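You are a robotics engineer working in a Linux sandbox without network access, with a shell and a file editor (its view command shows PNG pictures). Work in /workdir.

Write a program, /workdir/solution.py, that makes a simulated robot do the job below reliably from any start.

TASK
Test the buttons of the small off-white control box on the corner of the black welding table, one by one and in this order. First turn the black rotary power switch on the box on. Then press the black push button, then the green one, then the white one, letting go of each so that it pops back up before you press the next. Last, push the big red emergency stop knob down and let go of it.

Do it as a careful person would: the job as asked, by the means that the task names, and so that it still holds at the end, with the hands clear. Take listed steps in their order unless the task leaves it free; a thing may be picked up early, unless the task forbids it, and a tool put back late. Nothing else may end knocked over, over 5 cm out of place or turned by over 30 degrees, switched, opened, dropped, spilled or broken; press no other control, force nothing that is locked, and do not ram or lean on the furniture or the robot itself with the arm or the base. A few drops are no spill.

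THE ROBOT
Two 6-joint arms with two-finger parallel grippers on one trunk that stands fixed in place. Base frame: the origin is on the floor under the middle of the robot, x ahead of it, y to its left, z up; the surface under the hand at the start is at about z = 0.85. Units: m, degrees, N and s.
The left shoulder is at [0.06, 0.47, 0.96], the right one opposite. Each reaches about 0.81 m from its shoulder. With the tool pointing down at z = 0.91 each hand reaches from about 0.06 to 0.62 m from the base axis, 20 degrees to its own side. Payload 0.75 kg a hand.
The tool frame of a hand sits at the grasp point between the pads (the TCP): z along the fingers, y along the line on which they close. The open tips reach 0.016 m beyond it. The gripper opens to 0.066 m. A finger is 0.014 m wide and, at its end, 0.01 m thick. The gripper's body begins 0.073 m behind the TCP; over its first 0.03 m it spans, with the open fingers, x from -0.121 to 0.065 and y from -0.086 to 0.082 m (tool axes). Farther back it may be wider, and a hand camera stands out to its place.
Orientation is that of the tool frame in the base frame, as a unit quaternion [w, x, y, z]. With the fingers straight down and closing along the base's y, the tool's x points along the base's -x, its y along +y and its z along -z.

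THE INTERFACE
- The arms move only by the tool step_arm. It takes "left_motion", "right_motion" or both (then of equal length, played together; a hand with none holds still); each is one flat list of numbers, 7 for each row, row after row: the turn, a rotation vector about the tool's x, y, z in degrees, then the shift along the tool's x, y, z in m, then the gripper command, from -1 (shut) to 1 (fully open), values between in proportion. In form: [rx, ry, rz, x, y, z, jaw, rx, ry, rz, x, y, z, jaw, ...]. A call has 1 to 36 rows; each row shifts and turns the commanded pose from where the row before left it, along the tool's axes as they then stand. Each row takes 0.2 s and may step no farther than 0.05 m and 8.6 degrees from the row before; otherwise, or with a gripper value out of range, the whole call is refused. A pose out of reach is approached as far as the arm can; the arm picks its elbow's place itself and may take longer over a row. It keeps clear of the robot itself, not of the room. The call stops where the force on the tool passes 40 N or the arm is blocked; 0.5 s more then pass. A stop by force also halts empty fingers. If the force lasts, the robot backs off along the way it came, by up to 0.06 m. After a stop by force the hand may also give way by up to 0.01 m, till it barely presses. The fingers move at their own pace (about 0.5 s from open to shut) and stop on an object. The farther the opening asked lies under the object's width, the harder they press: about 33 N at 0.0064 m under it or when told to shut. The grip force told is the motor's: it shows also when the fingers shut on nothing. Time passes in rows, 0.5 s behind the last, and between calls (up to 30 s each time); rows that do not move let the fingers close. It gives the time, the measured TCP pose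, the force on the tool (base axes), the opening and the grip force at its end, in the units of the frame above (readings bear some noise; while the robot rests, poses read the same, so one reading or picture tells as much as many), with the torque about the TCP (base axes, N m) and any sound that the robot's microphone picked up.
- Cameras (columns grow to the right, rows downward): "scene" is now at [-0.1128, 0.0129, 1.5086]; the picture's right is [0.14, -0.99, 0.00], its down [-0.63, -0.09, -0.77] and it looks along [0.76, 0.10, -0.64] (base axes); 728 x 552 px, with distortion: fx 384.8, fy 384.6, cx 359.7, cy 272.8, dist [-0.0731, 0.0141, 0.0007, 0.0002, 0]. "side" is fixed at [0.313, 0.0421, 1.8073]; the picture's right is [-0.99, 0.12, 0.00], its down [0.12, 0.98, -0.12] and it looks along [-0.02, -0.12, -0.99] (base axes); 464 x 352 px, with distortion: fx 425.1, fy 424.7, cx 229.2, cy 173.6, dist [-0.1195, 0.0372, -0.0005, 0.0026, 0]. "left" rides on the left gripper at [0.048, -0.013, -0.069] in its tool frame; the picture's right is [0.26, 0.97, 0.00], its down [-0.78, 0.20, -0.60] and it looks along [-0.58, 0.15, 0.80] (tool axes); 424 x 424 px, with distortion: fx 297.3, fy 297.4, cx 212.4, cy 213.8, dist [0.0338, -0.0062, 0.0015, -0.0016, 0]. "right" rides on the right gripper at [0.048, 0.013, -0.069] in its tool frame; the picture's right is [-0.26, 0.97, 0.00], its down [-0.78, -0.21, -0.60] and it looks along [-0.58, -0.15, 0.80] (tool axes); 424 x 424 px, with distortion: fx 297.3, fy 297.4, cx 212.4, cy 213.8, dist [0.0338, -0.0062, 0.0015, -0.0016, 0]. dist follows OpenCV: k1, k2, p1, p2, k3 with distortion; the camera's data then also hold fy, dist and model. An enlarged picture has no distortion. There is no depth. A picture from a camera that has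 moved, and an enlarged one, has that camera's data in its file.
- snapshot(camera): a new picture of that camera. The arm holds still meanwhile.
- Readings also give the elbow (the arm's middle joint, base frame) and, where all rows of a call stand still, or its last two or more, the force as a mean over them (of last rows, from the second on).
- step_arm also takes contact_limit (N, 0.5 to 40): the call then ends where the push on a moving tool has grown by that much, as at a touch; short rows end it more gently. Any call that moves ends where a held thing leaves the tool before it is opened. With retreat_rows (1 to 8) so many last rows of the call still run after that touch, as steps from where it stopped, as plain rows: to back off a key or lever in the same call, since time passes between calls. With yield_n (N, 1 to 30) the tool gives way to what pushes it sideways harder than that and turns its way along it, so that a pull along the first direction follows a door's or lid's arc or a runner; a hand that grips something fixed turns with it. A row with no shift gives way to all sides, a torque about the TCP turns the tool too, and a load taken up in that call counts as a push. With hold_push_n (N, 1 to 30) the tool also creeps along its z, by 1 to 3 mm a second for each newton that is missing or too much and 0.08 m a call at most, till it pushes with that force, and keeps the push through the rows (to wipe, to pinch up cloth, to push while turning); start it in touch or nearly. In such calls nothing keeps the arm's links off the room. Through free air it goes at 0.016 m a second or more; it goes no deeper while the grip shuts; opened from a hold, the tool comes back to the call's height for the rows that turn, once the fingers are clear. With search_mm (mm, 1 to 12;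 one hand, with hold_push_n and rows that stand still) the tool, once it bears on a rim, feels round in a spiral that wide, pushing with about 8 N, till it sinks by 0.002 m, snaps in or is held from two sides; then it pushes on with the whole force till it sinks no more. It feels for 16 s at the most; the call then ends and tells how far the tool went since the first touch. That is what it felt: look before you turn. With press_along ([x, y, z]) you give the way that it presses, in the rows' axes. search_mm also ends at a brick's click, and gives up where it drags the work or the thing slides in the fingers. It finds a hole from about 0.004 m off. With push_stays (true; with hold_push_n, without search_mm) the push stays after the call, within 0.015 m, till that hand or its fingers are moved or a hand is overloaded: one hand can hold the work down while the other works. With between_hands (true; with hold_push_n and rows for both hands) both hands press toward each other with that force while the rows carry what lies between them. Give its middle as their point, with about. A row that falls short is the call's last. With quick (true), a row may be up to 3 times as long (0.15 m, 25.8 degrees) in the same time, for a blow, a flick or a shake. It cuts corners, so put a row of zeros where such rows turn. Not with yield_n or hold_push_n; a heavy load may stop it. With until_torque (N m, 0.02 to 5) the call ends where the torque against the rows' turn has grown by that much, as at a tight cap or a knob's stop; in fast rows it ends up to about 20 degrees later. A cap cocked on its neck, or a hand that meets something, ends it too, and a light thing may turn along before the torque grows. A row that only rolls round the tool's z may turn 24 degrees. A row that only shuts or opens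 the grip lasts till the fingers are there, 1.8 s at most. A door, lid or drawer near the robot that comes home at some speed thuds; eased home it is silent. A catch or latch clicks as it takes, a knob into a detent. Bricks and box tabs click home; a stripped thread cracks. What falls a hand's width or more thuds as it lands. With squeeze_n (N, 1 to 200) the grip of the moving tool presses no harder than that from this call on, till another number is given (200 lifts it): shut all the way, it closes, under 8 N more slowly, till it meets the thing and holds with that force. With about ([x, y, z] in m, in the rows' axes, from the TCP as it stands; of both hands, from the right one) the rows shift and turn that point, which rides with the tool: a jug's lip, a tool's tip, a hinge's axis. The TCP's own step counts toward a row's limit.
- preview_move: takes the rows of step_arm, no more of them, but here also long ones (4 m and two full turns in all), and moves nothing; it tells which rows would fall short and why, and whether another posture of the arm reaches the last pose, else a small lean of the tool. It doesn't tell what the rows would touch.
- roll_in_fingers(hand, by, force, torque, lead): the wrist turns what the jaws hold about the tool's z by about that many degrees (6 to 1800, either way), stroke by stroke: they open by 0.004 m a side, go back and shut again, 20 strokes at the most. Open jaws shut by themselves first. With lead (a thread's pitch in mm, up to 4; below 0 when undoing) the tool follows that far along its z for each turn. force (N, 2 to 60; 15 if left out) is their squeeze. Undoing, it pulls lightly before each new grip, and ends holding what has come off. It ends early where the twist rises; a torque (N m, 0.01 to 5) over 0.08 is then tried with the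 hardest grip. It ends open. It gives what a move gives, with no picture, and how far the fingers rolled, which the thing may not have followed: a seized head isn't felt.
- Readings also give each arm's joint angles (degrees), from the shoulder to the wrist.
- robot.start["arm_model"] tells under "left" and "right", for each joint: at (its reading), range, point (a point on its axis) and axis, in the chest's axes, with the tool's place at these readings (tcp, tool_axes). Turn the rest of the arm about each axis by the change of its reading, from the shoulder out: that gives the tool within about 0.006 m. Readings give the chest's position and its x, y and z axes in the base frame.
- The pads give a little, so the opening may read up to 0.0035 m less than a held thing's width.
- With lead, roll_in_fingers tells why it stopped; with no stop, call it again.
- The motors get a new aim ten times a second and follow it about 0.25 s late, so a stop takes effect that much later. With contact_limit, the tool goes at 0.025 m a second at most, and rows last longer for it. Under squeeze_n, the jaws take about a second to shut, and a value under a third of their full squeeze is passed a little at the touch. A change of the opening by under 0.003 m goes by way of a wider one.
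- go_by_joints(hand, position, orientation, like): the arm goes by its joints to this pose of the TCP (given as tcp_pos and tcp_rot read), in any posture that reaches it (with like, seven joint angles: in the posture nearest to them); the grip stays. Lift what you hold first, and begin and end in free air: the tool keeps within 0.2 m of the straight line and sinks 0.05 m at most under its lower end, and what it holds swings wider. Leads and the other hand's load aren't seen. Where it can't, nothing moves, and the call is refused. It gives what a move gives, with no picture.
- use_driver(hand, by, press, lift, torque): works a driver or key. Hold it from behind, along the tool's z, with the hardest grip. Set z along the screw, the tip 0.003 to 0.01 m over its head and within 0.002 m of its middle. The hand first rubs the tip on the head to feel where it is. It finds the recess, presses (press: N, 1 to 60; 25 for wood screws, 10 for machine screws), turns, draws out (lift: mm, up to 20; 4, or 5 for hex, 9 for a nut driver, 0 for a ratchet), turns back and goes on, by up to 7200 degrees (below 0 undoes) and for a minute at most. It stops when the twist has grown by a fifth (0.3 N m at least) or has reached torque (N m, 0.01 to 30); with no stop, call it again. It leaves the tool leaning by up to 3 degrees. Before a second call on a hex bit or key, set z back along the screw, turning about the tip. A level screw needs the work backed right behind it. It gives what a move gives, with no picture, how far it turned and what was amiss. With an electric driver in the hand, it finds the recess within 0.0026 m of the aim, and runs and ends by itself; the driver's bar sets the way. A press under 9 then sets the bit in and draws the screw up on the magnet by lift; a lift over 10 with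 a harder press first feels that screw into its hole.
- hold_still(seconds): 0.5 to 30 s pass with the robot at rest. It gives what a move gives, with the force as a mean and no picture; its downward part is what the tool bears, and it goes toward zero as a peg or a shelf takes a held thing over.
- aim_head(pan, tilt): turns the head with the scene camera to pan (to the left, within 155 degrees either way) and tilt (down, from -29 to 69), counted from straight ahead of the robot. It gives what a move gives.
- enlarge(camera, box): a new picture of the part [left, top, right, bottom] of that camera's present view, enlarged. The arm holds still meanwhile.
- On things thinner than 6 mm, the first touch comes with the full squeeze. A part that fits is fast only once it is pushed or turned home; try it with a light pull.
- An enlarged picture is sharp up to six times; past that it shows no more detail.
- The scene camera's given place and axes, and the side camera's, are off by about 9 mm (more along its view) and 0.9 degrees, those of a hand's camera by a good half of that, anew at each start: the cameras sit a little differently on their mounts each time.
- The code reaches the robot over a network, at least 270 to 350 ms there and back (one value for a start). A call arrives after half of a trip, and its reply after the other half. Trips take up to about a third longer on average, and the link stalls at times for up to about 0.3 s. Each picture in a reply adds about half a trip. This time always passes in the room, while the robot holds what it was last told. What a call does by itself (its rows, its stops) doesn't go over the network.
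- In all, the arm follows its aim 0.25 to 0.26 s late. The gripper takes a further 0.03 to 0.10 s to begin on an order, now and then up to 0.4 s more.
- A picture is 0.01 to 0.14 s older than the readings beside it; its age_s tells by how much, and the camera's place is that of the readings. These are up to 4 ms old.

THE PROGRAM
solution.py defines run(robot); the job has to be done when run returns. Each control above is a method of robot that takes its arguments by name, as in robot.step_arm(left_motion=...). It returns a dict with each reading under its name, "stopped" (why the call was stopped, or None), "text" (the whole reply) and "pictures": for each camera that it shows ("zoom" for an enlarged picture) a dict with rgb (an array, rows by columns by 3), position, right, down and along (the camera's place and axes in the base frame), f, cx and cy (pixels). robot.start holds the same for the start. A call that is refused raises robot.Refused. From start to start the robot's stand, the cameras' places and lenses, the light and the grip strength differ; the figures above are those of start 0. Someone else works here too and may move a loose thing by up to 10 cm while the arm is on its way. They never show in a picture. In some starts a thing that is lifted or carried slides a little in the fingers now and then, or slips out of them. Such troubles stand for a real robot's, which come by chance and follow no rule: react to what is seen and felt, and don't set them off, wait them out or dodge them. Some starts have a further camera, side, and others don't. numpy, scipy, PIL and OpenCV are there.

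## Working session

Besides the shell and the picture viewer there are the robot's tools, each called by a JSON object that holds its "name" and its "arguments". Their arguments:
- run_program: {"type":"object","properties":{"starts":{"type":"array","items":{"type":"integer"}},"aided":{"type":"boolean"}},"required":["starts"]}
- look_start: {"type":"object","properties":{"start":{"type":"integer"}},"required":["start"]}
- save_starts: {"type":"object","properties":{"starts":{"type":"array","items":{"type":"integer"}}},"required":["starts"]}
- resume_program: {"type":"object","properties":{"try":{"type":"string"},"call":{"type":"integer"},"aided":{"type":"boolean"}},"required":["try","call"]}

Start 0 reads:
t: 0.0
left_tcp_pos: [0.2656, 0.118, 1.1604]
left_tcp_rot: [-0.003, 0.0, 1.0, 0.005]
left_contact_force: [-0.2, -1.2, 0.1]
left_ft_torque: [-0.01, 0.01, 0.0]
left_width: 0.0657
left_gripper_force: 0.0
left_joint angles: [59.7, 15.7, 0.0, 49.1, 0.0, 115.9, 59.7]
left_elbow: [0.131, 0.3476, 1.2329]
right_tcp_pos: [0.3093, -0.1733, 1.1609]
right_tcp_rot: [-0.003, 0.0, 1.0, -0.004]
right_contact_force: [0.7, 1.1, -0.1]
right_ft_torque: [0.04, 0.01, -0.03]
right_width: 0.066
right_gripper_force: 0.0
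right_joint angles: [50.0, 10.7, 0.0, 56.4, 0.0, 113.6, 49.9]
right_elbow: [0.1339, -0.3847, 1.2455]
chest position: [0.0001, -0.0001, 0.9597]
chest axes: [[1.0, -0.0002, 0.0], [0.0002, 1.0, 0.0], [0.0, 0.0, 1.0]]
head pan, tilt: [7.8, 39.7]
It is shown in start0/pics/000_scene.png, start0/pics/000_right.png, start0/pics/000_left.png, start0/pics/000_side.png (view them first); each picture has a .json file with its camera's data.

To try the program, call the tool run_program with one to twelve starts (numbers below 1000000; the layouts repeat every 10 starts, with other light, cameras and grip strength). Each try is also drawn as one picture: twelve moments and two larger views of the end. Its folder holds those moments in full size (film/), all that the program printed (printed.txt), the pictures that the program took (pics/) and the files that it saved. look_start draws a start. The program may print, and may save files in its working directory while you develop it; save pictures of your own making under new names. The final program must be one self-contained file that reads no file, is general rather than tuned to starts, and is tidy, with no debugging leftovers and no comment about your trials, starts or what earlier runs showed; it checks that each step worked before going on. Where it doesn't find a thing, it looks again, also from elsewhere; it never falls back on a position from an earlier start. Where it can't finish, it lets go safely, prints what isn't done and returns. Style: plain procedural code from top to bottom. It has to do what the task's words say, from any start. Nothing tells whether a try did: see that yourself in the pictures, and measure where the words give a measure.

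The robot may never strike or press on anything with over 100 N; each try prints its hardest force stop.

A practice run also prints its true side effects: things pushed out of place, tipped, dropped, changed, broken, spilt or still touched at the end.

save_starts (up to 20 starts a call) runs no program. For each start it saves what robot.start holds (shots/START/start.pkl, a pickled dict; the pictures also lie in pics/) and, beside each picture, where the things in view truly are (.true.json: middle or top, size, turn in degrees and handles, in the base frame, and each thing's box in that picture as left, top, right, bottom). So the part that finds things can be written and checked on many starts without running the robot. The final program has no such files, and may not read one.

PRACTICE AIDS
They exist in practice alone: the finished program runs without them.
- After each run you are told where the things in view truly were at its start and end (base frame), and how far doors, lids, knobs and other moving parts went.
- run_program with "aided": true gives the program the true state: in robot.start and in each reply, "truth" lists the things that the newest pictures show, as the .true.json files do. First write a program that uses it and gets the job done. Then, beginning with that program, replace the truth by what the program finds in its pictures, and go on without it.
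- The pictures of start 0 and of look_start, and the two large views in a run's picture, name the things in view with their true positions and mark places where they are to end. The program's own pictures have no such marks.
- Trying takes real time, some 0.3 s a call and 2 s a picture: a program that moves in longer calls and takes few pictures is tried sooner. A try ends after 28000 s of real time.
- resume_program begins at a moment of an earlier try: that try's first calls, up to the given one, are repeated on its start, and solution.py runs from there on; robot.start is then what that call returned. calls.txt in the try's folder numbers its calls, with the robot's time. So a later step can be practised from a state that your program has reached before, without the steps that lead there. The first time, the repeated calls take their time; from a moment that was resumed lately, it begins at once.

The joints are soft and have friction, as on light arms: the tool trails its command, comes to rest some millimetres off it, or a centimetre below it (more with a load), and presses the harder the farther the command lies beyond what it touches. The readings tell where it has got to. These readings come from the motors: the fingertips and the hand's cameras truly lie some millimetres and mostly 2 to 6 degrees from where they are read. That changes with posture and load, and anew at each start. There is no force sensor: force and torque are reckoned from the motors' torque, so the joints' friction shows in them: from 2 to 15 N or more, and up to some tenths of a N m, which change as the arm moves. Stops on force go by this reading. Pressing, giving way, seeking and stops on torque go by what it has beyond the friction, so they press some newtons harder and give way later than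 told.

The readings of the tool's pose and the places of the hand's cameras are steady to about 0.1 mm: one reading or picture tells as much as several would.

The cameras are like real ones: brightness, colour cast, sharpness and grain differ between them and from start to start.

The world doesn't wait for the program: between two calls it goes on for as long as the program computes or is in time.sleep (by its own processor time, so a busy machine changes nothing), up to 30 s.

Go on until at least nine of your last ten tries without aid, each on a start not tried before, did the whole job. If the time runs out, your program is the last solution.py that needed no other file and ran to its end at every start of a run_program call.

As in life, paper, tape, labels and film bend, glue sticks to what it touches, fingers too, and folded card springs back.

```bash
cd /workdir; ls -laR . | head -50; cat start0/pics/*.json; nproc; python3 -c "import cv2, scipy, numpy; print(cv2.__version__, scipy.__version__, numpy.__version__)"; python3 --version
```

```text
.:
total 16
drwxr-xr-x  4 agent agent 4096 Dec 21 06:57 .
drwxr-xr-x 22 root  root  4096 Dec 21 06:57 ..
drwxr-xr-x  2 agent agent 4096 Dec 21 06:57 pics
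drwxr-xr-x  3 agent agent 4096 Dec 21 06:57 start0

./pics:
total 8
drwxr-xr-x 2 agent agent 4096 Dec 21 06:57 .
drwxr-xr-x 4 agent agent 4096 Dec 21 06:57 ..

./start0:
total 12
drwxr-xr-x 3 agent agent 4096 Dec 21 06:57 .
drwxr-xr-x 4 agent agent 4096 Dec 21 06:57 ..
drwxr-xr-x 2 agent agent 4096 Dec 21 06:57 pics

./start0/pics:
total 1144
drwxr-xr-x 2 agent agent   4096 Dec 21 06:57 .
drwxr-xr-x 3 agent agent   4096 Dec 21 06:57 ..
-rw-r--r-- 1 agent agent    277 Jan  1  1970 000_left.json
-rw-r--r-- 1 agent agent 205442 Jan  1  1970 000_left.png
-rw-r--r-- 1 agent agent    276 Jan  1  1970 000_right.json
-rw-r--r-- 1 agent agent 235185 Jan  1  1970 000_right.png
-rw-r--r-- 1 agent agent    277 Jan  1  1970 000_scene.json
-rw-r--r-- 1 agent agent 486071 Jan  1  1970 000_scene.png
-rw-r--r-- 1 agent agent    276 Jan  1  1970 000_side.json
-rw-r--r-- 1 agent agent 210094 Jan  1  1970 000_side.png
{"position": [0.2187, 0.1043, 1.2297], "right": [-0.2556, 0.9668, 0.0112], "down": [0.7794, 0.1992, 0.5941], "along": [0.5721, 0.1606, -0.8043], "f": 297.3, "cx": 212.4, "cy": 213.8, "fy": 297.4, "dist": [0.0338, -0.0062, 0.0015, -0.0016, 0], "model": "radial", "age_s": 0.086}{"position": [0.2618, -0.16, 1.2296], "right": [0.2557, 0.9667, -0.0118], "down": [0.7802, -0.1991, 0.5931], "along": [0.571, -0.1609, -0.8051], "f": 297.3, "cx": 212.4, "cy": 213.8, "fy": 297.4, "dist": [0.0338, -0.0062, 0.0015, -0.0016, 0], "model": "radial", "age_s": 0.08}{"position": [-0.1128, 0.0129, 1.5086], "right": [0.1353, -0.9908, 0.0], "down": [-0.6326, -0.0864, -0.7696], "along": [0.7626, 0.1041, -0.6385], "f": 384.8, "cx": 359.7, "cy": 272.8, "fy": 384.6, "dist": [-0.0731, 0.0141, 0.0007, 0.0002, 0], "model": "radial", "age_s": 0.096}{"position": [0.313, 0.0421, 1.8073], "right": [-0.9926, 0.1215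, 0.0], "down": [0.1206, 0.9849, -0.1243], "along": [-0.0151, -0.1234, -0.9922], "f": 425.1, "cx": 229.2, "cy": 173.6, "fy": 424.7, "dist": [-0.1195, 0.0372, -0.0005, 0.0026, 0], "model": "radial", "age_s": 0.077}2
4.12.0 1.16.1 2.3.5
Python 3.13.15
```

View /workdir/start0/pics/000_scene.png

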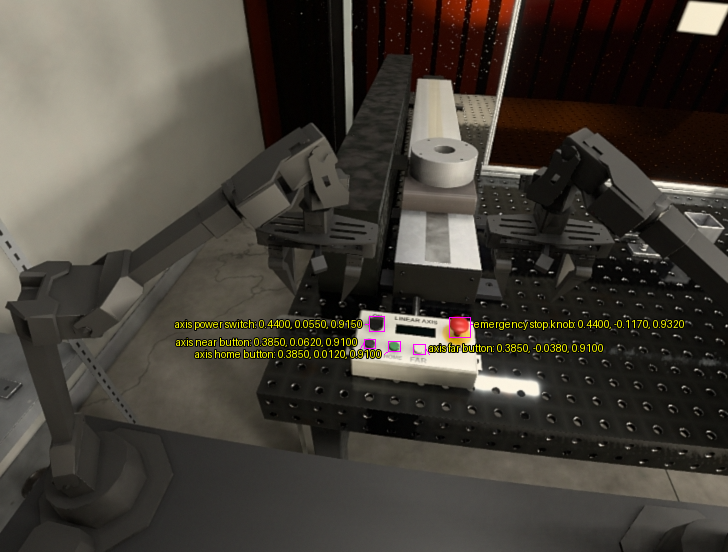

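View /workdir/start0/pics/000_right.png

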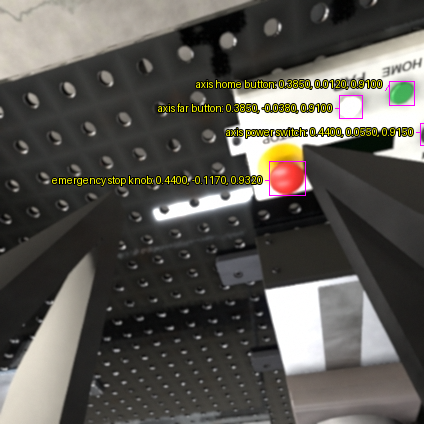

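View /workdir/start0/pics/000_left.png

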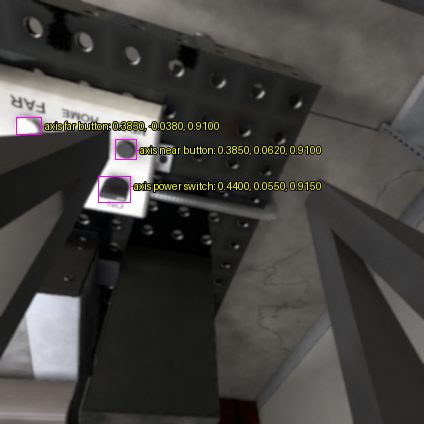

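View /workdir/start0/pics/000_side.png

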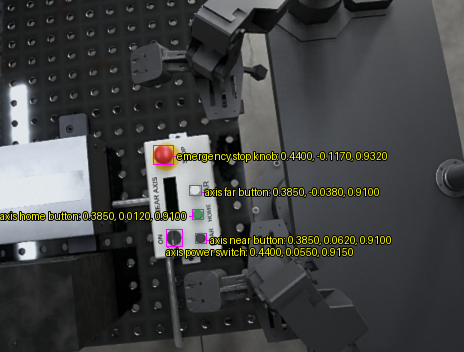

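{"name": "save_starts", "arguments": {"starts": [0,1,2,3,4,5,6,7,8,9,10,11,12,13,14,15,16,17,18,19]}}

```text
shots/0: start.pkl, pics/000_scene.true.json, pics/000_right.true.json, pics/000_left.true.json, pics/000_side.true.json
shots/1: start.pkl, pics/000_scene.true.json, pics/000_right.true.json, pics/000_left.true.json, pics/000_side.true.json
shots/2: start.pkl, pics/000_scene.true.json, pics/000_right.true.json, pics/000_left.true.json, pics/000_side.true.json
shots/3: start.pkl, pics/000_scene.true.json, pics/000_right.true.json, pics/000_left.true.json, pics/000_side.true.json
shots/4: start.pkl, pics/000_scene.true.json, pics/000_right.true.json, pics/000_left.true.json, pics/000_side.true.json
shots/5: start.pkl, pics/000_scene.true.json, pics/000_right.true.json, pics/000_left.true.json, pics/000_side.true.json
shots/6: start.pkl, pics/000_scene.true.json, pics/000_right.true.json, pics/000_left.true.json, pics/000_side.true.json
shots/7: start.pkl, pics/000_scene.true.json, pics/000_right.true.json, pics/000_left.true.json, pics/000_side.true.json
shots/8: start.pkl, pics/000_scene.true.json, pics/000_right.true.json, pics/000_left.true.json, pics/000_side.true.json
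shots/9: start.pkl, pics/000_scene.true.json, pics/000_right.true.json, pics/000_left.true.json, pics/000_side.true.json
shots/10: start.pkl, pics/000_scene.true.json, pics/000_right.true.json, pics/000_left.true.json, pics/000_side.true.json
shots/11: start.pkl, pics/000_scene.true.json, pics/000_right.true.json, pics/000_left.true.json, pics/000_side.true.json
shots/12: start.pkl, pics/000_scene.true.json, pics/000_right.true.json, pics/000_left.true.json, pics/000_side.true.json
shots/13: start.pkl, pics/000_scene.true.json, pics/000_right.true.json, pics/000_left.true.json, pics/000_side.true.json
shots/14: start.pkl, pics/000_scene.true.json, pics/000_right.true.json, pics/000_left.true.json, pics/000_side.true.json
shots/15: start.pkl, pics/000_scene.true.json, pics/000_right.true.json, pics/000_left.true.json, pics/000_side.true.json
shots/16: start.pkl, pics/000_scene.true.json, pics/000_right.true.json, pics/000_left.true.json, pics/000_side.true.json
shots/17: start.pkl, pics/000_scene.true.json, pics/000_right.true.json, pics/000_left.true.json, pics/000_side.true.json
shots/18: start.pkl, pics/000_scene.true.json, pics/000_right.true.json, pics/000_left.true.json, pics/000_side.true.json
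shots/19: start.pkl, pics/000_scene.true.json, pics/000_right.true.json, pics/000_left.true.json, pics/000_side.true.json
```

```bash
cd /workdir; ls shots/0 shots/0/pics; cat shots/0/pics/000_scene.true.json; echo; python3 -c "
import pickle, pprint
s=pickle.load(open('shots/0/start.pkl','rb'))
for k,v in s.items():
    if k=='pictures':
        for c,p in v.items(): print(c,{a:(b if a!='rgb' else b.shape) for a,b in p.items()})
    else: print(k,':',v)
"
```

```text
shots/0:
pics
start.pkl

shots/0/pics:
000_left.json
000_left.png
000_left.true.json
000_right.json
000_right.png
000_right.true.json
000_scene.json
000_scene.png
000_scene.true.json
000_side.json
000_side.png
000_side.true.json
{"time_s": 0.0, "things": [{"name": "axis power switch", "centre": [0.44, 0.055, 0.915], "handles": [[0.44, 0.055, 0.922]], "moves": "turns", "axis": [0.0, 0.0, -1.0], "pivot": [0.44, 0.055, 0.906], "now": 0.0, "shut_open": [0.0, 90.0], "box": [369, 316, 384, 331]}, {"name": "axis near button", "centre": [0.385, 0.062, 0.91], "handles": [[0.385, 0.062, 0.914]], "moves": "slides", "axis": [0.0, 0.0, -1.0], "now": -0.0, "shut_open": [0.0, 0.004], "box": [364, 339, 375, 348]}, {"name": "axis home button", "centre": [0.385, 0.012, 0.91], "handles": [[0.385, 0.012, 0.914]], "moves": "slides", "axis": [0.0, 0.0, -1.0], "now": -0.0, "shut_open": [0.0, 0.004], "box": [388, 341, 400, 351]}, {"name": "axis far button", "centre": [0.385, -0.038, 0.91], "handles": [[0.385, -0.038, 0.914]], "moves": "slides", "axis": [0.0, 0.0, -1.0], "now": -0.0, "shut_open": [0.0, 0.004], "box": [413, 344, 425, 354]}, {"name": "emergency stop knob", "centre": [0.44, -0.117, 0.932], "handles": [[0.44, -0.117, 0.935]], "moves": "slides", "axis": [0.0, 0.0, -1.0], "now": 0.0, "shut_open": [0.0, 0.007], "box": [449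, 317, 470, 337]}]}
stopped : None
text : t: 0.0
left_tcp_pos: [0.2656, 0.118, 1.1604]
left_tcp_rot: [-0.003, 0.0, 1.0, 0.005]
left_contact_force: [-0.2, -1.2, 0.1]
left_ft_torque: [-0.01, 0.01, 0.0]
left_width: 0.0657
left_gripper_force: 0.0
left_joint angles: [59.7, 15.7, 0.0, 49.1, 0.0, 115.9, 59.7]
left_elbow: [0.131, 0.3476, 1.2329]
right_tcp_pos: [0.3093, -0.1733, 1.1609]
right_tcp_rot: [-0.003, 0.0, 1.0, -0.004]
right_contact_force: [0.7, 1.1, -0.1]
right_ft_torque: [0.04, 0.01, -0.03]
right_width: 0.066
right_gripper_force: 0.0
right_joint angles: [50.0, 10.7, 0.0, 56.4, 0.0, 113.6, 49.9]
right_elbow: [0.1339, -0.3847, 1.2455]
chest position: [0.0001, -0.0001, 0.9597]
chest axes: [[1.0, -0.0002, 0.0], [0.0002, 1.0, 0.0], [0.0, 0.0, 1.0]]
head pan, tilt: [7.8, 39.7]
t : 0.0
left_tcp_pos : [0.2656, 0.118, 1.1604]
left_tcp_rot : [-0.003, 0.0, 1.0, 0.005]
left_contact_force : [-0.2, -1.2, 0.1]
left_ft_torque : [-0.01, 0.01, 0.0]
left_width : 0.0657
left_gripper_force : 0.0
left_joint angles : [59.7, 15.7, 0.0, 49.1, 0.0, 115.9, 59.7]
left_elbow : [0.131, 0.3476, 1.2329]
right_tcp_pos : [0.3093, -0.1733, 1.1609]
right_tcp_rot : [-0.003, 0.0, 1.0, -0.004]
right_contact_force : [0.7, 1.1, -0.1]
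right_ft_torque : [0.04, 0.01, -0.03]
right_width : 0.066
right_gripper_force : 0.0
right_joint angles : [50.0, 10.7, 0.0, 56.4, 0.0, 113.6, 49.9]
right_elbow : [0.1339, -0.3847, 1.2455]
chest position : [0.0001, -0.0001, 0.9597]
chest axes : [[1.0, -0.0002, 0.0], [0.0002, 1.0, 0.0], [0.0, 0.0, 1.0]]
head pan, tilt : [7.8, 39.7]
scene {'position': array([-0.1128,  0.0129,  1.5086]), 'right': array([ 0.1353, -0.9908,  0.    ]), 'down': array([-0.6326, -0.0864, -0.7696]), 'along': array([ 0.7626,  0.1041, -0.6385]), 'f': 384.8, 'cx': 359.7, 'cy': 272.8, 'fy': 384.6, 'dist': array([-0.0731,  0.0141,  0.0007,  0.0002,  0.    ]), 'model': 'radial', 'age_s': 0.096, 'rgb': (552, 728, 3)}
right {'position': array([ 0.2618, -0.16  ,  1.2296]), 'right': array([ 0.2557,  0.9667, -0.0118]), 'down': array([ 0.7802, -0.1991,  0.5931]), 'along': array([ 0.571 , -0.1609, -0.8051]), 'f': 297.3, 'cx': 212.4, 'cy': 213.8, 'fy': 297.4, 'dist': array([ 0.0338, -0.0062,  0.0015, -0.0016,  0.    ]), 'model': 'radial', 'age_s': 0.08, 'rgb': (424, 424, 3)}
left {'position': array([0.2187, 0.1043, 1.2297]), 'right': array([-0.2556,  0.9668,  0.0112]), 'down': array([0.7794, 0.1992, 0.5941]), 'along': array([ 0.5721,  0.1606, -0.8043]), 'f': 297.3, 'cx': 212.4, 'cy': 213.8, 'fy': 297.4, 'dist': array([ 0.0338, -0.0062,  0.0015, -0.0016,  0.    ]), 'model': 'radial', 'age_s': 0.086, 'rgb': (424, 424, 3)}
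side {'position': array([0.313 , 0.0421, 1.8073]), 'right': array([-0.9926,  0.1215,  0.    ]), 'down': array([ 0.1206,  0.9849, -0.1243]), 'along': array([-0.0151, -0.1234, -0.9922]), 'f': 425.1, 'cx': 229.2, 'cy': 173.6, 'fy': 424.7, 'dist': array([-0.1195,  0.0372, -0.0005,  0.0026,  0.    ]), 'model': 'radial', 'age_s': 0.077, 'rgb': (352, 464, 3)}
arm_model : {'left': {'at': [59.72, 15.7, 0.0, 49.12, 0.0, 115.92, 59.67], 'range': [[-175.0, 175.0], [-104.0, 70.0], [0.0, 0.0], [2.0, 178.0], [-175.0, 175.0], [-105.0, 126.0], [-175.0, 175.0]], 'point': [[0.06, 0.47, -0.048], [0.06, 0.47, 0.0], [0.06, 0.47, 0.0], [0.1299, 0.3504, 0.2727], [0.2211, 0.1941, 0.3578], [0.2668, 0.1159, 0.4003], [0.2661, 0.1171, 0.2956]], 'axis': [[0.0, 0.0, -1.0], [0.8635, 0.5043, 0.0], [0.0, 0.0, 0.0], [0.8635, 0.5043, 0.0], [-0.4564, 0.7815, -0.4254], [0.8635, 0.5043, 0.0], [0.0065, -0.0113, 0.9999]], 'slides': [False, False, False, False, False, False, False], 'tcp': [0.2655, 0.1182, 0.2006], 'tool_axes': [[-1.0, -0.0001, 0.0057], [0.0, 0.9999, 0.0113], [-0.0057, 0.0113, -0.9999]]}, 'right': {'at': [49.96, 10.65, 0.0, 56.42, 0.01, 113.63, 49.89], 'range': [[-175.0, 175.0], [-104.0, 70.0], [0.0, 0.0], [2.0, 178.0], [-175.0, 175.0], [-105.0, 126.0], [-175.0, 175.0]], 'point': [[0.06, -0.47, -0.0481], [0.06, -0.47, 0.0], [0.06, -0.47, 0.0], [0.1333, -0.3828, 0.2838], [0.2518, -0.2417, 0.3617], [0.3111, -0.1712, 0.4007], [0.3103, -0.1722, 0.296]], 'axis': [[0.0, 0.0, 1.0], [-0.7655, 0.6434, 0.0], [0.0, 0.0, 0.0], [-0.7655, 0.6434, 0.0], [0.5926, 0.7051, 0.3896], [-0.7656, 0.6433, 0.0002], [-0.008, -0.0092, -0.9999]], 'slides': [False, False, False, False, False, False, False], 'tcp': [0.3096, -0.1731, 0.201], 'tool_axes': [[-1.0, -0.0004, 0.0072], [-0.0004, 1.0, -0.0092], [-0.0072, -0.0092, -0.9999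]]}}
```

```bash
cd /workdir; python3 -c "
import pickle, json, numpy as np
from PIL import Image
ims=[]
for i in range(20):
    s=pickle.load(open(f'shots/{i}/start.pkl','rb'))
    t=json.load(open(f'shots/{i}/pics/000_scene.true.json'))
    print(i, list(s['pictures']), s['left_tcp_pos'], s['right_tcp_pos'], s['pictures']['scene']['position'], s['pictures']['scene']['rgb'].shape)
    print('   ', json.dumps(t)[:900])
    ims.append(s['pictures']['scene']['rgb'])
for k in range(2):
    rows=[np.hstack([np.array(Image.fromarray(ims[k*10+r*3+c] if r*3+c<10 else ims[0]*0).resize((600,455))) for c in range(3)]) for r in range(4)]
    Image.fromarray(np.vstack(rows)).save(f'pics/m{k}.png')
"
```

```text
0 ['scene', 'right', 'left', 'side'] [0.2656, 0.118, 1.1604] [0.3093, -0.1733, 1.1609] [-0.1128  0.0129  1.5086] (552, 728, 3)
    {"time_s": 0.0, "things": [{"name": "axis power switch", "centre": [0.44, 0.055, 0.915], "handles": [[0.44, 0.055, 0.922]], "moves": "turns", "axis": [0.0, 0.0, -1.0], "pivot": [0.44, 0.055, 0.906], "now": 0.0, "shut_open": [0.0, 90.0], "box": [369, 316, 384, 331]}, {"name": "axis near button", "centre": [0.385, 0.062, 0.91], "handles": [[0.385, 0.062, 0.914]], "moves": "slides", "axis": [0.0, 0.0, -1.0], "now": -0.0, "shut_open": [0.0, 0.004], "box": [364, 339, 375, 348]}, {"name": "axis home button", "centre": [0.385, 0.012, 0.91], "handles": [[0.385, 0.012, 0.914]], "moves": "slides", "axis": [0.0, 0.0, -1.0], "now": -0.0, "shut_open": [0.0, 0.004], "box": [388, 341, 400, 351]}, {"name": "axis far button", "centre": [0.385, -0.038, 0.91], "handles": [[0.385, -0.038, 0.914]], "moves": "slides", "axis": [0.0, 0.0, -1.0], "now": -0.0, "shut_open": [0.0, 0.004], "box": [413, 344, 425, 354
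1 ['scene', 'right', 'left', 'side'] [0.2606, 0.1285, 1.1611] [0.3006, -0.47, 1.1579] [-0.1073 -0.0072  1.5204] (552, 728, 3)
    {"time_s": 0.0, "things": [{"name": "axis power switch", "centre": [0.49, 0.105, 0.915], "handles": [[0.49, 0.105, 0.922]], "moves": "turns", "axis": [0.0, 0.0, -1.0], "pivot": [0.49, 0.105, 0.906], "now": 0.0, "shut_open": [0.0, 90.0], "box": [279, 358, 296, 374]}, {"name": "axis near button", "centre": [0.435, 0.112, 0.91], "handles": [[0.435, 0.112, 0.914]], "moves": "slides", "axis": [0.0, 0.0, -1.0], "now": -0.0, "shut_open": [0.0, 0.004], "box": [276, 382, 288, 393]}, {"name": "axis home button", "centre": [0.435, 0.062, 0.91], "handles": [[0.435, 0.062, 0.914]], "moves": "slides", "axis": [0.0, 0.0, -1.0], "now": -0.0, "shut_open": [0.0, 0.004], "box": [303, 381, 314, 391]}, {"name": "axis far button", "centre": [0.435, 0.012, 0.91], "handles": [[0.435, 0.012, 0.914]], "moves": "slides", "axis": [0.0, 0.0, -1.0], "now": -0.0, "shut_open": [0.0, 0.004], "box": [329, 379, 340, 390]}
2 ['scene', 'right', 'left', 'side'] [0.2615, 0.1268, 1.1607] [0.3005, -0.4703, 1.1582] [-0.1241  0.0025  1.4894] (552, 728, 3)
    {"time_s": 0.0, "things": [{"name": "axis power switch", "centre": [0.44, 0.105, 0.915], "handles": [[0.44, 0.105, 0.922]], "moves": "turns", "axis": [0.0, 0.0, -1.0], "pivot": [0.44, 0.105, 0.906], "now": 0.0, "shut_open": [0.0, 90.0], "box": [311, 216, 328, 231]}, {"name": "axis near button", "centre": [0.385, 0.112, 0.91], "handles": [[0.385, 0.112, 0.914]], "moves": "slides", "axis": [0.0, 0.0, -1.0], "now": -0.0, "shut_open": [0.0, 0.004], "box": [308, 239, 319, 250]}, {"name": "axis home button", "centre": [0.385, 0.062, 0.91], "handles": [[0.385, 0.062, 0.914]], "moves": "slides", "axis": [0.0, 0.0, -1.0], "now": -0.0, "shut_open":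 [0.0, 0.004], "box": [334, 240, 346, 250]}, {"name": "axis far button", "centre": [0.385, 0.012, 0.91], "handles": [[0.385, 0.012, 0.914]], "moves": "slides", "axis": [0.0, 0.0, -1.0], "now": -0.0, "shut_open": [0.0, 0.004], "box": [360, 241, 371, 251]}
3 ['scene', 'right', 'left', 'side'] [0.2703, 0.1066, 1.1612] [0.263, -0.1223, 1.161] [-0.1129  0.0026  1.5069] (552, 728, 3)
    {"time_s": 0.0, "things": [{"name": "axis power switch", "centre": [0.44, 0.055, 0.915], "handles": [[0.44, 0.055, 0.922]], "moves": "turns", "axis": [0.0, 0.0, -1.0], "pivot": [0.44, 0.055, 0.906], "now": 0.0, "shut_open": [0.0, 90.0], "box": [337, 303, 353, 317]}, {"name": "axis near button", "centre": [0.385, 0.062, 0.91], "handles": [[0.385, 0.062, 0.914]], "moves": "slides", "axis": [0.0, 0.0, -1.0], "now": -0.0, "shut_open": [0.0, 0.004], "box": [335, 326, 346, 336]}, {"name": "axis home button", "centre": [0.385, 0.012, 0.91], "handles": [[0.385, 0.012, 0.914]], "moves": "slides", "axis": [0.0, 0.0, -1.0], "now": -0.0, "shut_open": [0.0, 0.004], "box": [360, 326, 371, 337]}, {"name": "axis far button", "centre": [0.385, -0.038, 0.91], "handles": [[0.385, -0.038, 0.914]], "moves": "slides", "axis": [0.0, 0.0, -1.0], "now": -0.0, "shut_open": [0.0, 0.004], "box": [385, 327, 396, 337
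4 ['scene', 'right', 'left', 'side'] [0.3057, 0.1794, 1.1612] [0.2759, -0.0908, 1.1601] [-0.1091 -0.019   1.5197] (552, 728, 3)
    {"time_s": 0.0, "things": [{"name": "axis power switch", "centre": [0.49, 0.105, 0.915], "handles": [[0.49, 0.105, 0.922]], "moves": "turns", "axis": [0.0, 0.0, -1.0], "pivot": [0.49, 0.105, 0.906], "now": 0.0, "shut_open": [0.0, 90.0], "box": [264, 344, 278, 357]}, {"name": "axis near button", "centre": [0.435, 0.112, 0.91], "handles": [[0.435, 0.112, 0.914]], "moves": "slides", "axis": [0.0, 0.0, -1.0], "now": -0.0, "shut_open": [0.0, 0.004], "box": [264, 363, 273, 371]}, {"name": "axis home button", "centre": [0.435, 0.062, 0.91], "handles": [[0.435, 0.062, 0.914]], "moves": "slides", "axis": [0.0, 0.0, -1.0], "now": -0.0, "shut_open": [0.0, 0.004], "box": [284, 360, 293, 368]}, {"name": "axis far button", "centre": [0.435, 0.012, 0.91], "handles": [[0.435, 0.012, 0.914]], "moves": "slides", "axis": [0.0, 0.0, -1.0], "now": -0.0, "shut_open": [0.0, 0.004], "box": [303, 357, 312, 365]}
5 ['scene', 'right', 'left', 'side'] [0.3077, 0.1769, 1.1616] [0.2773, -0.0854, 1.1601] [-0.1247  0.0322  1.4967] (552, 728, 3)
    {"time_s": 0.0, "things": [{"name": "axis power switch", "centre": [0.44, 0.105, 0.915], "handles": [[0.44, 0.105, 0.922]], "moves": "turns", "axis": [0.0, 0.0, -1.0], "pivot": [0.44, 0.105, 0.906], "now": 0.0, "shut_open": [0.0, 90.0], "box": [406, 268, 419, 282]}, {"name": "axis near button", "centre": [0.385, 0.112, 0.91], "handles": [[0.385, 0.112, 0.914]], "moves": "slides", "axis": [0.0, 0.0, -1.0], "now": -0.0, "shut_open": [0.0, 0.004], "box": [398, 287, 408, 295]}, {"name": "axis home button", "centre": [0.385, 0.062, 0.91], "handles": [[0.385, 0.062, 0.914]], "moves": "slides", "axis": [0.0, 0.0, -1.0], "now": -0.0, "shut_open":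 [0.0, 0.004], "box": [419, 293, 429, 302]}, {"name": "axis far button", "centre": [0.385, 0.012, 0.91], "handles": [[0.385, 0.012, 0.914]], "moves": "slides", "axis": [0.0, 0.0, -1.0], "now": -0.0, "shut_open": [0.0, 0.004], "box": [439, 299, 450, 308]}
6 ['scene', 'right', 'left', 'side'] [0.2622, 0.1252, 1.1608] [0.2595, -0.1301, 1.1609] [-0.1146 -0.0184  1.507 ] (552, 728, 3)
    {"time_s": 0.0, "things": [{"name": "axis power switch", "centre": [0.44, 0.055, 0.915], "handles": [[0.44, 0.055, 0.922]], "moves": "turns", "axis": [0.0, 0.0, -1.0], "pivot": [0.44, 0.055, 0.906], "now": 0.0, "shut_open": [0.0, 90.0], "box": [267, 318, 283, 333]}, {"name": "axis near button", "centre": [0.385, 0.062, 0.91], "handles": [[0.385, 0.062, 0.914]], "moves": "slides", "axis": [0.0, 0.0, -1.0], "now": -0.0, "shut_open": [0.0, 0.004], "box": [268, 341, 279, 352]}, {"name": "axis home button", "centre": [0.385, 0.012, 0.91], "handles": [[0.385, 0.012, 0.914]], "moves": "slides", "axis": [0.0, 0.0, -1.0], "now": -0.0, "shut_open": [0.0, 0.004], "box": [292, 338, 303, 347]}, {"name": "axis far button", "centre": [0.385, -0.038, 0.91], "handles": [[0.385, -0.038, 0.914]], "moves": "slides", "axis": [0.0, 0.0, -1.0], "now": -0.0, "shut_open": [0.0, 0.004], "box": [316, 334, 327, 344
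7 ['scene', 'right', 'left', 'side'] [0.2583, 0.1327, 1.161] [0.3003, -0.4697, 1.1579] [-0.1207  0.0015  1.4939] (552, 728, 3)
    {"time_s": 0.0, "things": [{"name": "axis power switch", "centre": [0.49, 0.105, 0.915], "handles": [[0.49, 0.105, 0.922]], "moves": "turns", "axis": [0.0, 0.0, -1.0], "pivot": [0.49, 0.105, 0.906], "now": 0.0, "shut_open": [0.0, 90.0], "box": [309, 226, 324, 241]}, {"name": "axis near button", "centre": [0.435, 0.112, 0.91], "handles": [[0.435, 0.112, 0.914]], "moves": "slides", "axis": [0.0, 0.0, -1.0], "now": -0.0, "shut_open": [0.0, 0.004], "box": [305, 248, 317, 257]}, {"name": "axis home button", "centre": [0.435, 0.062, 0.91], "handles": [[0.435, 0.062, 0.914]], "moves": "slides", "axis": [0.0, 0.0, -1.0], "now": -0.0, "shut_open": [0.0, 0.004], "box": [330, 248, 341, 258]}, {"name": "axis far button", "centre": [0.435, 0.012, 0.91], "handles": [[0.435, 0.012, 0.914]], "moves": "slides", "axis": [0.0, 0.0, -1.0], "now": -0.0, "shut_open": [0.0, 0.004], "box": [354, 249, 365, 258]}
8 ['scene', 'right', 'left', 'side'] [0.2985, 0.1919, 1.1841] [0.2767, -0.0866, 1.1607] [-1.1870e-01  1.3000e-03  1.4967e+00] (552, 728, 3)
    {"time_s": 0.0, "things": [{"name": "axis power switch", "centre": [0.44, 0.105, 0.915], "handles": [[0.44, 0.105, 0.922]], "moves": "turns", "axis": [0.0, 0.0, -1.0], "pivot": [0.44, 0.105, 0.906], "now": 0.0, "shut_open": [0.0, 90.0], "box": [313, 257, 326, 268]}, {"name": "axis near button", "centre": [0.385, 0.112, 0.91], "handles": [[0.385, 0.112, 0.914]], "moves": "slides", "axis": [0.0, 0.0, -1.0], "now": -0.0, "shut_open": [0.0, 0.004], "box": [311, 276, 320, 283]}, {"name": "axis home button", "centre": [0.385, 0.062, 0.91], "handles": [[0.385, 0.062, 0.914]], "moves": "slides", "axis": [0.0, 0.0, -1.0], "now":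 -0.0, "shut_open": [0.0, 0.004], "box": [331, 275, 340, 283]}, {"name": "axis far button", "centre": [0.385, 0.012, 0.91], "handles": [[0.385, 0.012, 0.914]], "moves": "slides", "axis": [0.0, 0.0, -1.0], "now": -0.0, "shut_open": [0.0, 0.004], "box": [352, 275, 361, 283]}
9 ['scene', 'right', 'left', 'side'] [0.2607, 0.1286, 1.1612] [0.2707, -0.105, 1.1611] [-0.125   0.0083  1.4887] (552, 728, 3)
    {"time_s": 0.0, "things": [{"name": "axis power switch", "centre": [0.44, 0.055, 0.915], "handles": [[0.44, 0.055, 0.922]], "moves": "turns", "axis": [0.0, 0.0, -1.0], "pivot": [0.44, 0.055, 0.906], "now": 0.0, "shut_open": [0.0, 90.0], "box": [352, 222, 365, 235]}, {"name": "axis near button", "centre": [0.385, 0.062, 0.91], "handles": [[0.385, 0.062, 0.914]], "moves": "slides", "axis": [0.0, 0.0, -1.0], "now": -0.0, "shut_open": [0.0, 0.004], "box": [348, 242, 358, 250]}, {"name": "axis home button", "centre": [0.385, 0.012, 0.91], "handles": [[0.385, 0.012, 0.914]], "moves": "slides", "axis": [0.0, 0.0, -1.0], "now": -0.0, "shut_open": [0.0, 0.004], "box": [370, 243, 379, 252]}, {"name": "axis far button", "centre": [0.385, -0.038, 0.91], "handles": [[0.385, -0.038, 0.914]], "moves": "slides", "axis": [0.0, 0.0, -1.0], "now": -0.0, "shut_open": [0.0, 0.004], "box": [390, 245, 400, 254
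10 ['scene', 'right', 'left', 'side'] [0.2767, 0.09, 1.1604] [0.2668, -0.1143, 1.1606] [-0.1306  0.0175  1.4839] (552, 728, 3)
    {"time_s": 0.0, "things": [{"name": "axis power switch", "centre": [0.44, 0.055, 0.915], "handles": [[0.44, 0.055, 0.922]], "moves": "turns", "axis": [0.0, 0.0, -1.0], "pivot": [0.44, 0.055, 0.906], "now": 0.0, "shut_open": [0.0, 90.0], "box": [399, 200, 415, 216]}, {"name": "axis near button", "centre": [0.385, 0.062, 0.91], "handles": [[0.385, 0.062, 0.914]], "moves": "slides", "axis": [0.0, 0.0, -1.0], "now": -0.0, "shut_open": [0.0, 0.004], "box": [394, 223, 404, 233]}, {"name": "axis home button", "centre": [0.385, 0.012, 0.91], "handles": [[0.385, 0.012, 0.914]], "moves": "slides", "axis": [0.0, 0.0, -1.0], "now": -0.0, "shut_open": [0.0, 0.004], "box": [418, 227, 429, 237]}, {"name": "axis far button", "centre": [0.385, -0.038, 0.91], "handles": [[0.385, -0.038, 0.914]], "moves": "slides", "axis": [0.0, 0.0, -1.0], "now": -0.0, "shut_open": [0.0, 0.004], "box": [443, 231, 455, 242
11 ['scene', 'right', 'left', 'side'] [0.2542, 0.1406, 1.1613] [0.2794, -0.0796, 1.1597] [-0.1109 -0.0217  1.5166] (552, 728, 3)
    {"time_s": 0.0, "things": [{"name": "axis power switch", "centre": [0.49, 0.105, 0.915], "handles": [[0.49, 0.105, 0.922]], "moves": "turns", "axis": [0.0, 0.0, -1.0], "pivot": [0.49, 0.105, 0.906], "now": 0.0, "shut_open": [0.0, 90.0], "box": [238, 347, 254, 362]}, {"name": "axis near button", "centre": [0.435, 0.112, 0.91], "handles": [[0.435, 0.112, 0.914]], "moves": "slides", "axis": [0.0, 0.0, -1.0], "now": -0.0, "shut_open": [0.0, 0.004], "box": [237, 370, 248, 379]}, {"name": "axis home button", "centre": [0.435, 0.062, 0.91], "handles": [[0.435, 0.062, 0.914]], "moves": "slides", "axis": [0.0, 0.0, -1.0], "now": -0.0, "shut_open":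 [0.0, 0.004], "box": [261, 366, 271, 375]}, {"name": "axis far button", "centre": [0.435, 0.012, 0.91], "handles": [[0.435, 0.012, 0.914]], "moves": "slides", "axis": [0.0, 0.0, -1.0], "now": -0.0, "shut_open": [0.0, 0.004], "box": [284, 362, 294, 371]}
12 ['scene', 'right', 'left', 'side'] [0.265, 0.1197, 1.1605] [0.3004, -0.4704, 1.1583] [-0.1091  0.0027  1.515 ] (552, 728, 3)
    {"time_s": 0.0, "things": [{"name": "axis power switch", "centre": [0.44, 0.105, 0.915], "handles": [[0.44, 0.105, 0.922]], "moves": "turns", "axis": [0.0, 0.0, -1.0], "pivot": [0.44, 0.105, 0.906], "now": 0.0, "shut_open": [0.0, 90.0], "box": [306, 339, 323, 354]}, {"name": "axis near button", "centre": [0.385, 0.112, 0.91], "handles": [[0.385, 0.112, 0.914]], "moves": "slides", "axis": [0.0, 0.0, -1.0], "now": -0.0, "shut_open": [0.0, 0.004], "box": [302, 363, 314, 374]}, {"name": "axis home button", "centre": [0.385, 0.062, 0.91], "handles": [[0.385, 0.062, 0.914]], "moves": "slides", "axis": [0.0, 0.0, -1.0], "now": -0.0, "shut_open": [0.0, 0.004], "box": [328, 363, 340, 374]}, {"name": "axis far button", "centre": [0.385, 0.012, 0.91], "handles": [[0.385, 0.012, 0.914]], "moves": "slides", "axis": [0.0, 0.0, -1.0], "now": -0.0, "shut_open": [0.0, 0.004], "box": [354, 363, 367, 374]}
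13 ['scene', 'right', 'left', 'side'] [0.2767, 0.0885, 1.161] [0.2744, -0.0943, 1.1605] [-0.1222 -0.0204  1.4952] (552, 728, 3)
    {"time_s": 0.0, "things": [{"name": "axis power switch", "centre": [0.44, 0.055, 0.915], "handles": [[0.44, 0.055, 0.922]], "moves": "turns", "axis": [0.0, 0.0, -1.0], "pivot": [0.44, 0.055, 0.906], "now": 0.0, "shut_open": [0.0, 90.0], "box": [266, 262, 281, 276]}, {"name": "axis near button", "centre": [0.385, 0.062, 0.91], "handles": [[0.385, 0.062, 0.914]], "moves": "slides", "axis": [0.0, 0.0, -1.0], "now": -0.0, "shut_open": [0.0, 0.004], "box": [267, 283, 277, 291]}, {"name": "axis home button", "centre": [0.385, 0.012, 0.91], "handles": [[0.385, 0.012, 0.914]], "moves": "slides", "axis": [0.0, 0.0, -1.0], "now": -0.0, "shut_open": [0.0, 0.004], "box": [289, 279, 298, 287]}, {"name": "axis far button", "centre": [0.385, -0.038, 0.91], "handles": [[0.385, -0.038, 0.914]], "moves": "slides", "axis": [0.0, 0.0, -1.0], "now": -0.0, "shut_open": [0.0, 0.004], "box": [309, 276, 319, 284
14 ['scene', 'right', 'left', 'side'] [0.295, 0.1971, 1.1613] [0.2779, -0.0842, 1.16] [-0.1202 -0.0114  1.4955] (552, 728, 3)
    {"time_s": 0.0, "things": [{"name": "axis power switch", "centre": [0.49, 0.105, 0.915], "handles": [[0.49, 0.105, 0.922]], "moves": "turns", "axis": [0.0, 0.0, -1.0], "pivot": [0.49, 0.105, 0.906], "now": 0.0, "shut_open": [0.0, 90.0], "box": [271, 249, 286, 262]}, {"name": "axis near button", "centre": [0.435, 0.112, 0.91], "handles": [[0.435, 0.112, 0.914]], "moves": "slides", "axis": [0.0, 0.0, -1.0], "now": -0.0, "shut_open": [0.0, 0.004], "box": [270, 269, 281, 278]}, {"name": "axis home button", "centre": [0.435, 0.062, 0.91], "handles": [[0.435, 0.062, 0.914]], "moves": "slides", "axis": [0.0, 0.0, -1.0], "now": -0.0, "shut_open":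 [0.0, 0.004], "box": [292, 267, 303, 276]}, {"name": "axis far button", "centre": [0.435, 0.012, 0.91], "handles": [[0.435, 0.012, 0.914]], "moves": "slides", "axis": [0.0, 0.0, -1.0], "now": -0.0, "shut_open": [0.0, 0.004], "box": [314, 266, 324, 274]}
15 ['scene', 'right', 'left', 'side'] [0.2557, 0.138, 1.1615] [0.3006, -0.4702, 1.158] [-0.1141  0.0051  1.5046] (552, 728, 3)
    {"time_s": 0.0, "things": [{"name": "axis power switch", "centre": [0.44, 0.105, 0.915], "handles": [[0.44, 0.105, 0.922]], "moves": "turns", "axis": [0.0, 0.0, -1.0], "pivot": [0.44, 0.105, 0.906], "now": 0.0, "shut_open": [0.0, 90.0], "box": [317, 296, 334, 311]}, {"name": "axis near button", "centre": [0.385, 0.112, 0.91], "handles": [[0.385, 0.112, 0.914]], "moves": "slides", "axis": [0.0, 0.0, -1.0], "now": -0.0, "shut_open": [0.0, 0.004], "box": [313, 319, 325, 330]}, {"name": "axis home button", "centre": [0.385, 0.062, 0.91], "handles": [[0.385, 0.062, 0.914]], "moves": "slides", "axis": [0.0, 0.0, -1.0], "now": -0.0, "shut_open": [0.0, 0.004], "box": [338, 320, 350, 331]}, {"name": "axis far button", "centre": [0.385, 0.012, 0.91], "handles": [[0.385, 0.012, 0.914]], "moves": "slides", "axis": [0.0, 0.0, -1.0], "now": -0.0, "shut_open": [0.0, 0.004], "box": [364, 321, 376, 332]}
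16 ['scene', 'right', 'left', 'side'] [0.2678, 0.112, 1.161] [0.2736, -0.097, 1.1607] [-0.123  -0.0199  1.4938] (552, 728, 3)
    {"time_s": 0.0, "things": [{"name": "axis power switch", "centre": [0.44, 0.055, 0.915], "handles": [[0.44, 0.055, 0.922]], "moves": "turns", "axis": [0.0, 0.0, -1.0], "pivot": [0.44, 0.055, 0.906], "now": 0.0, "shut_open": [0.0, 90.0], "box": [253, 247, 272, 264]}, {"name": "axis near button", "centre": [0.385, 0.062, 0.91], "handles": [[0.385, 0.062, 0.914]], "moves": "slides", "axis": [0.0, 0.0, -1.0], "now": -0.0, "shut_open": [0.0, 0.004], "box": [255, 273, 267, 284]}, {"name": "axis home button", "centre": [0.385, 0.012, 0.91], "handles": [[0.385, 0.012, 0.914]], "moves": "slides", "axis": [0.0, 0.0, -1.0], "now": -0.0, "shut_open": [0.0, 0.004], "box": [282, 268, 294, 279]}, {"name": "axis far button", "centre": [0.385, -0.038, 0.91], "handles": [[0.385, -0.038, 0.914]], "moves": "slides", "axis": [0.0, 0.0, -1.0], "now": -0.0, "shut_open": [0.0, 0.004], "box": [309, 264, 320, 274
17 ['scene', 'right', 'left', 'side'] [0.2995, 0.1898, 1.1614] [0.2772, -0.0849, 1.1606] [-0.1156 -0.0117  1.5031] (552, 728, 3)
    {"time_s": 0.0, "things": [{"name": "axis power switch", "centre": [0.49, 0.105, 0.915], "handles": [[0.49, 0.105, 0.922]], "moves": "turns", "axis": [0.0, 0.0, -1.0], "pivot": [0.49, 0.105, 0.906], "now": 0.0, "shut_open": [0.0, 90.0], "box": [278, 279, 291, 291]}, {"name": "axis near button", "centre": [0.435, 0.112, 0.91], "handles": [[0.435, 0.112, 0.914]], "moves": "slides", "axis": [0.0, 0.0, -1.0], "now": -0.0, "shut_open": [0.0, 0.004], "box": [277, 297, 286, 304]}, {"name": "axis home button", "centre": [0.435, 0.062, 0.91], "handles": [[0.435, 0.062, 0.914]], "moves": "slides", "axis": [0.0, 0.0, -1.0], "now": -0.0, "shut_open":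 [0.0, 0.004], "box": [297, 295, 305, 302]}, {"name": "axis far button", "centre": [0.435, 0.012, 0.91], "handles": [[0.435, 0.012, 0.914]], "moves": "slides", "axis": [0.0, 0.0, -1.0], "now": -0.0, "shut_open": [0.0, 0.004], "box": [316, 293, 325, 301]}
18 ['scene', 'right', 'left', 'side'] [0.3038, 0.1838, 1.1615] [0.2742, -0.0945, 1.1609] [-0.114   0.0057  1.505 ] (552, 728, 3)
    {"time_s": 0.0, "things": [{"name": "axis power switch", "centre": [0.44, 0.105, 0.915], "handles": [[0.44, 0.105, 0.922]], "moves": "turns", "axis": [0.0, 0.0, -1.0], "pivot": [0.44, 0.105, 0.906], "now": 0.0, "shut_open": [0.0, 90.0], "box": [319, 302, 335, 316]}, {"name": "axis near button", "centre": [0.385, 0.112, 0.91], "handles": [[0.385, 0.112, 0.914]], "moves": "slides", "axis": [0.0, 0.0, -1.0], "now": -0.0, "shut_open": [0.0, 0.004], "box": [315, 324, 326, 334]}, {"name": "axis home button", "centre": [0.385, 0.062, 0.91], "handles": [[0.385, 0.062, 0.914]], "moves": "slides", "axis": [0.0, 0.0, -1.0], "now": -0.0, "shut_open": [0.0, 0.004], "box": [339, 325, 350, 335]}, {"name": "axis far button", "centre": [0.385, 0.012, 0.91], "handles": [[0.385, 0.012, 0.914]], "moves": "slides", "axis": [0.0, 0.0, -1.0], "now": -0.0, "shut_open": [0.0, 0.004], "box": [364, 327, 375, 337]}
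19 ['scene', 'right', 'left', 'side'] [0.2646, 0.1201, 1.1609] [0.2743, -0.095, 1.1609] [-0.1265 -0.0132  1.4876] (552, 728, 3)
    {"time_s": 0.0, "things": [{"name": "axis power switch", "centre": [0.44, 0.055, 0.915], "handles": [[0.44, 0.055, 0.922]], "moves": "turns", "axis": [0.0, 0.0, -1.0], "pivot": [0.44, 0.055, 0.906], "now": 0.0, "shut_open": [0.0, 90.0], "box": [287, 218, 304, 232]}, {"name": "axis near button", "centre": [0.385, 0.062, 0.91], "handles": [[0.385, 0.062, 0.914]], "moves": "slides", "axis": [0.0, 0.0, -1.0], "now": -0.0, "shut_open": [0.0, 0.004], "box": [289, 241, 299, 250]}, {"name": "axis home button", "centre": [0.385, 0.012, 0.91], "handles": [[0.385, 0.012, 0.914]], "moves": "slides", "axis": [0.0, 0.0, -1.0], "now": -0.0, "shut_open": [0.0, 0.004], "box": [313, 237, 322, 247]}, {"name": "axis far button", "centre": [0.385, -0.038, 0.91], "handles": [[0.385, -0.038, 0.914]], "moves": "slides", "axis": [0.0, 0.0, -1.0], "now": -0.0, "shut_open": [0.0, 0.004], "box": [336, 235, 345, 243
```

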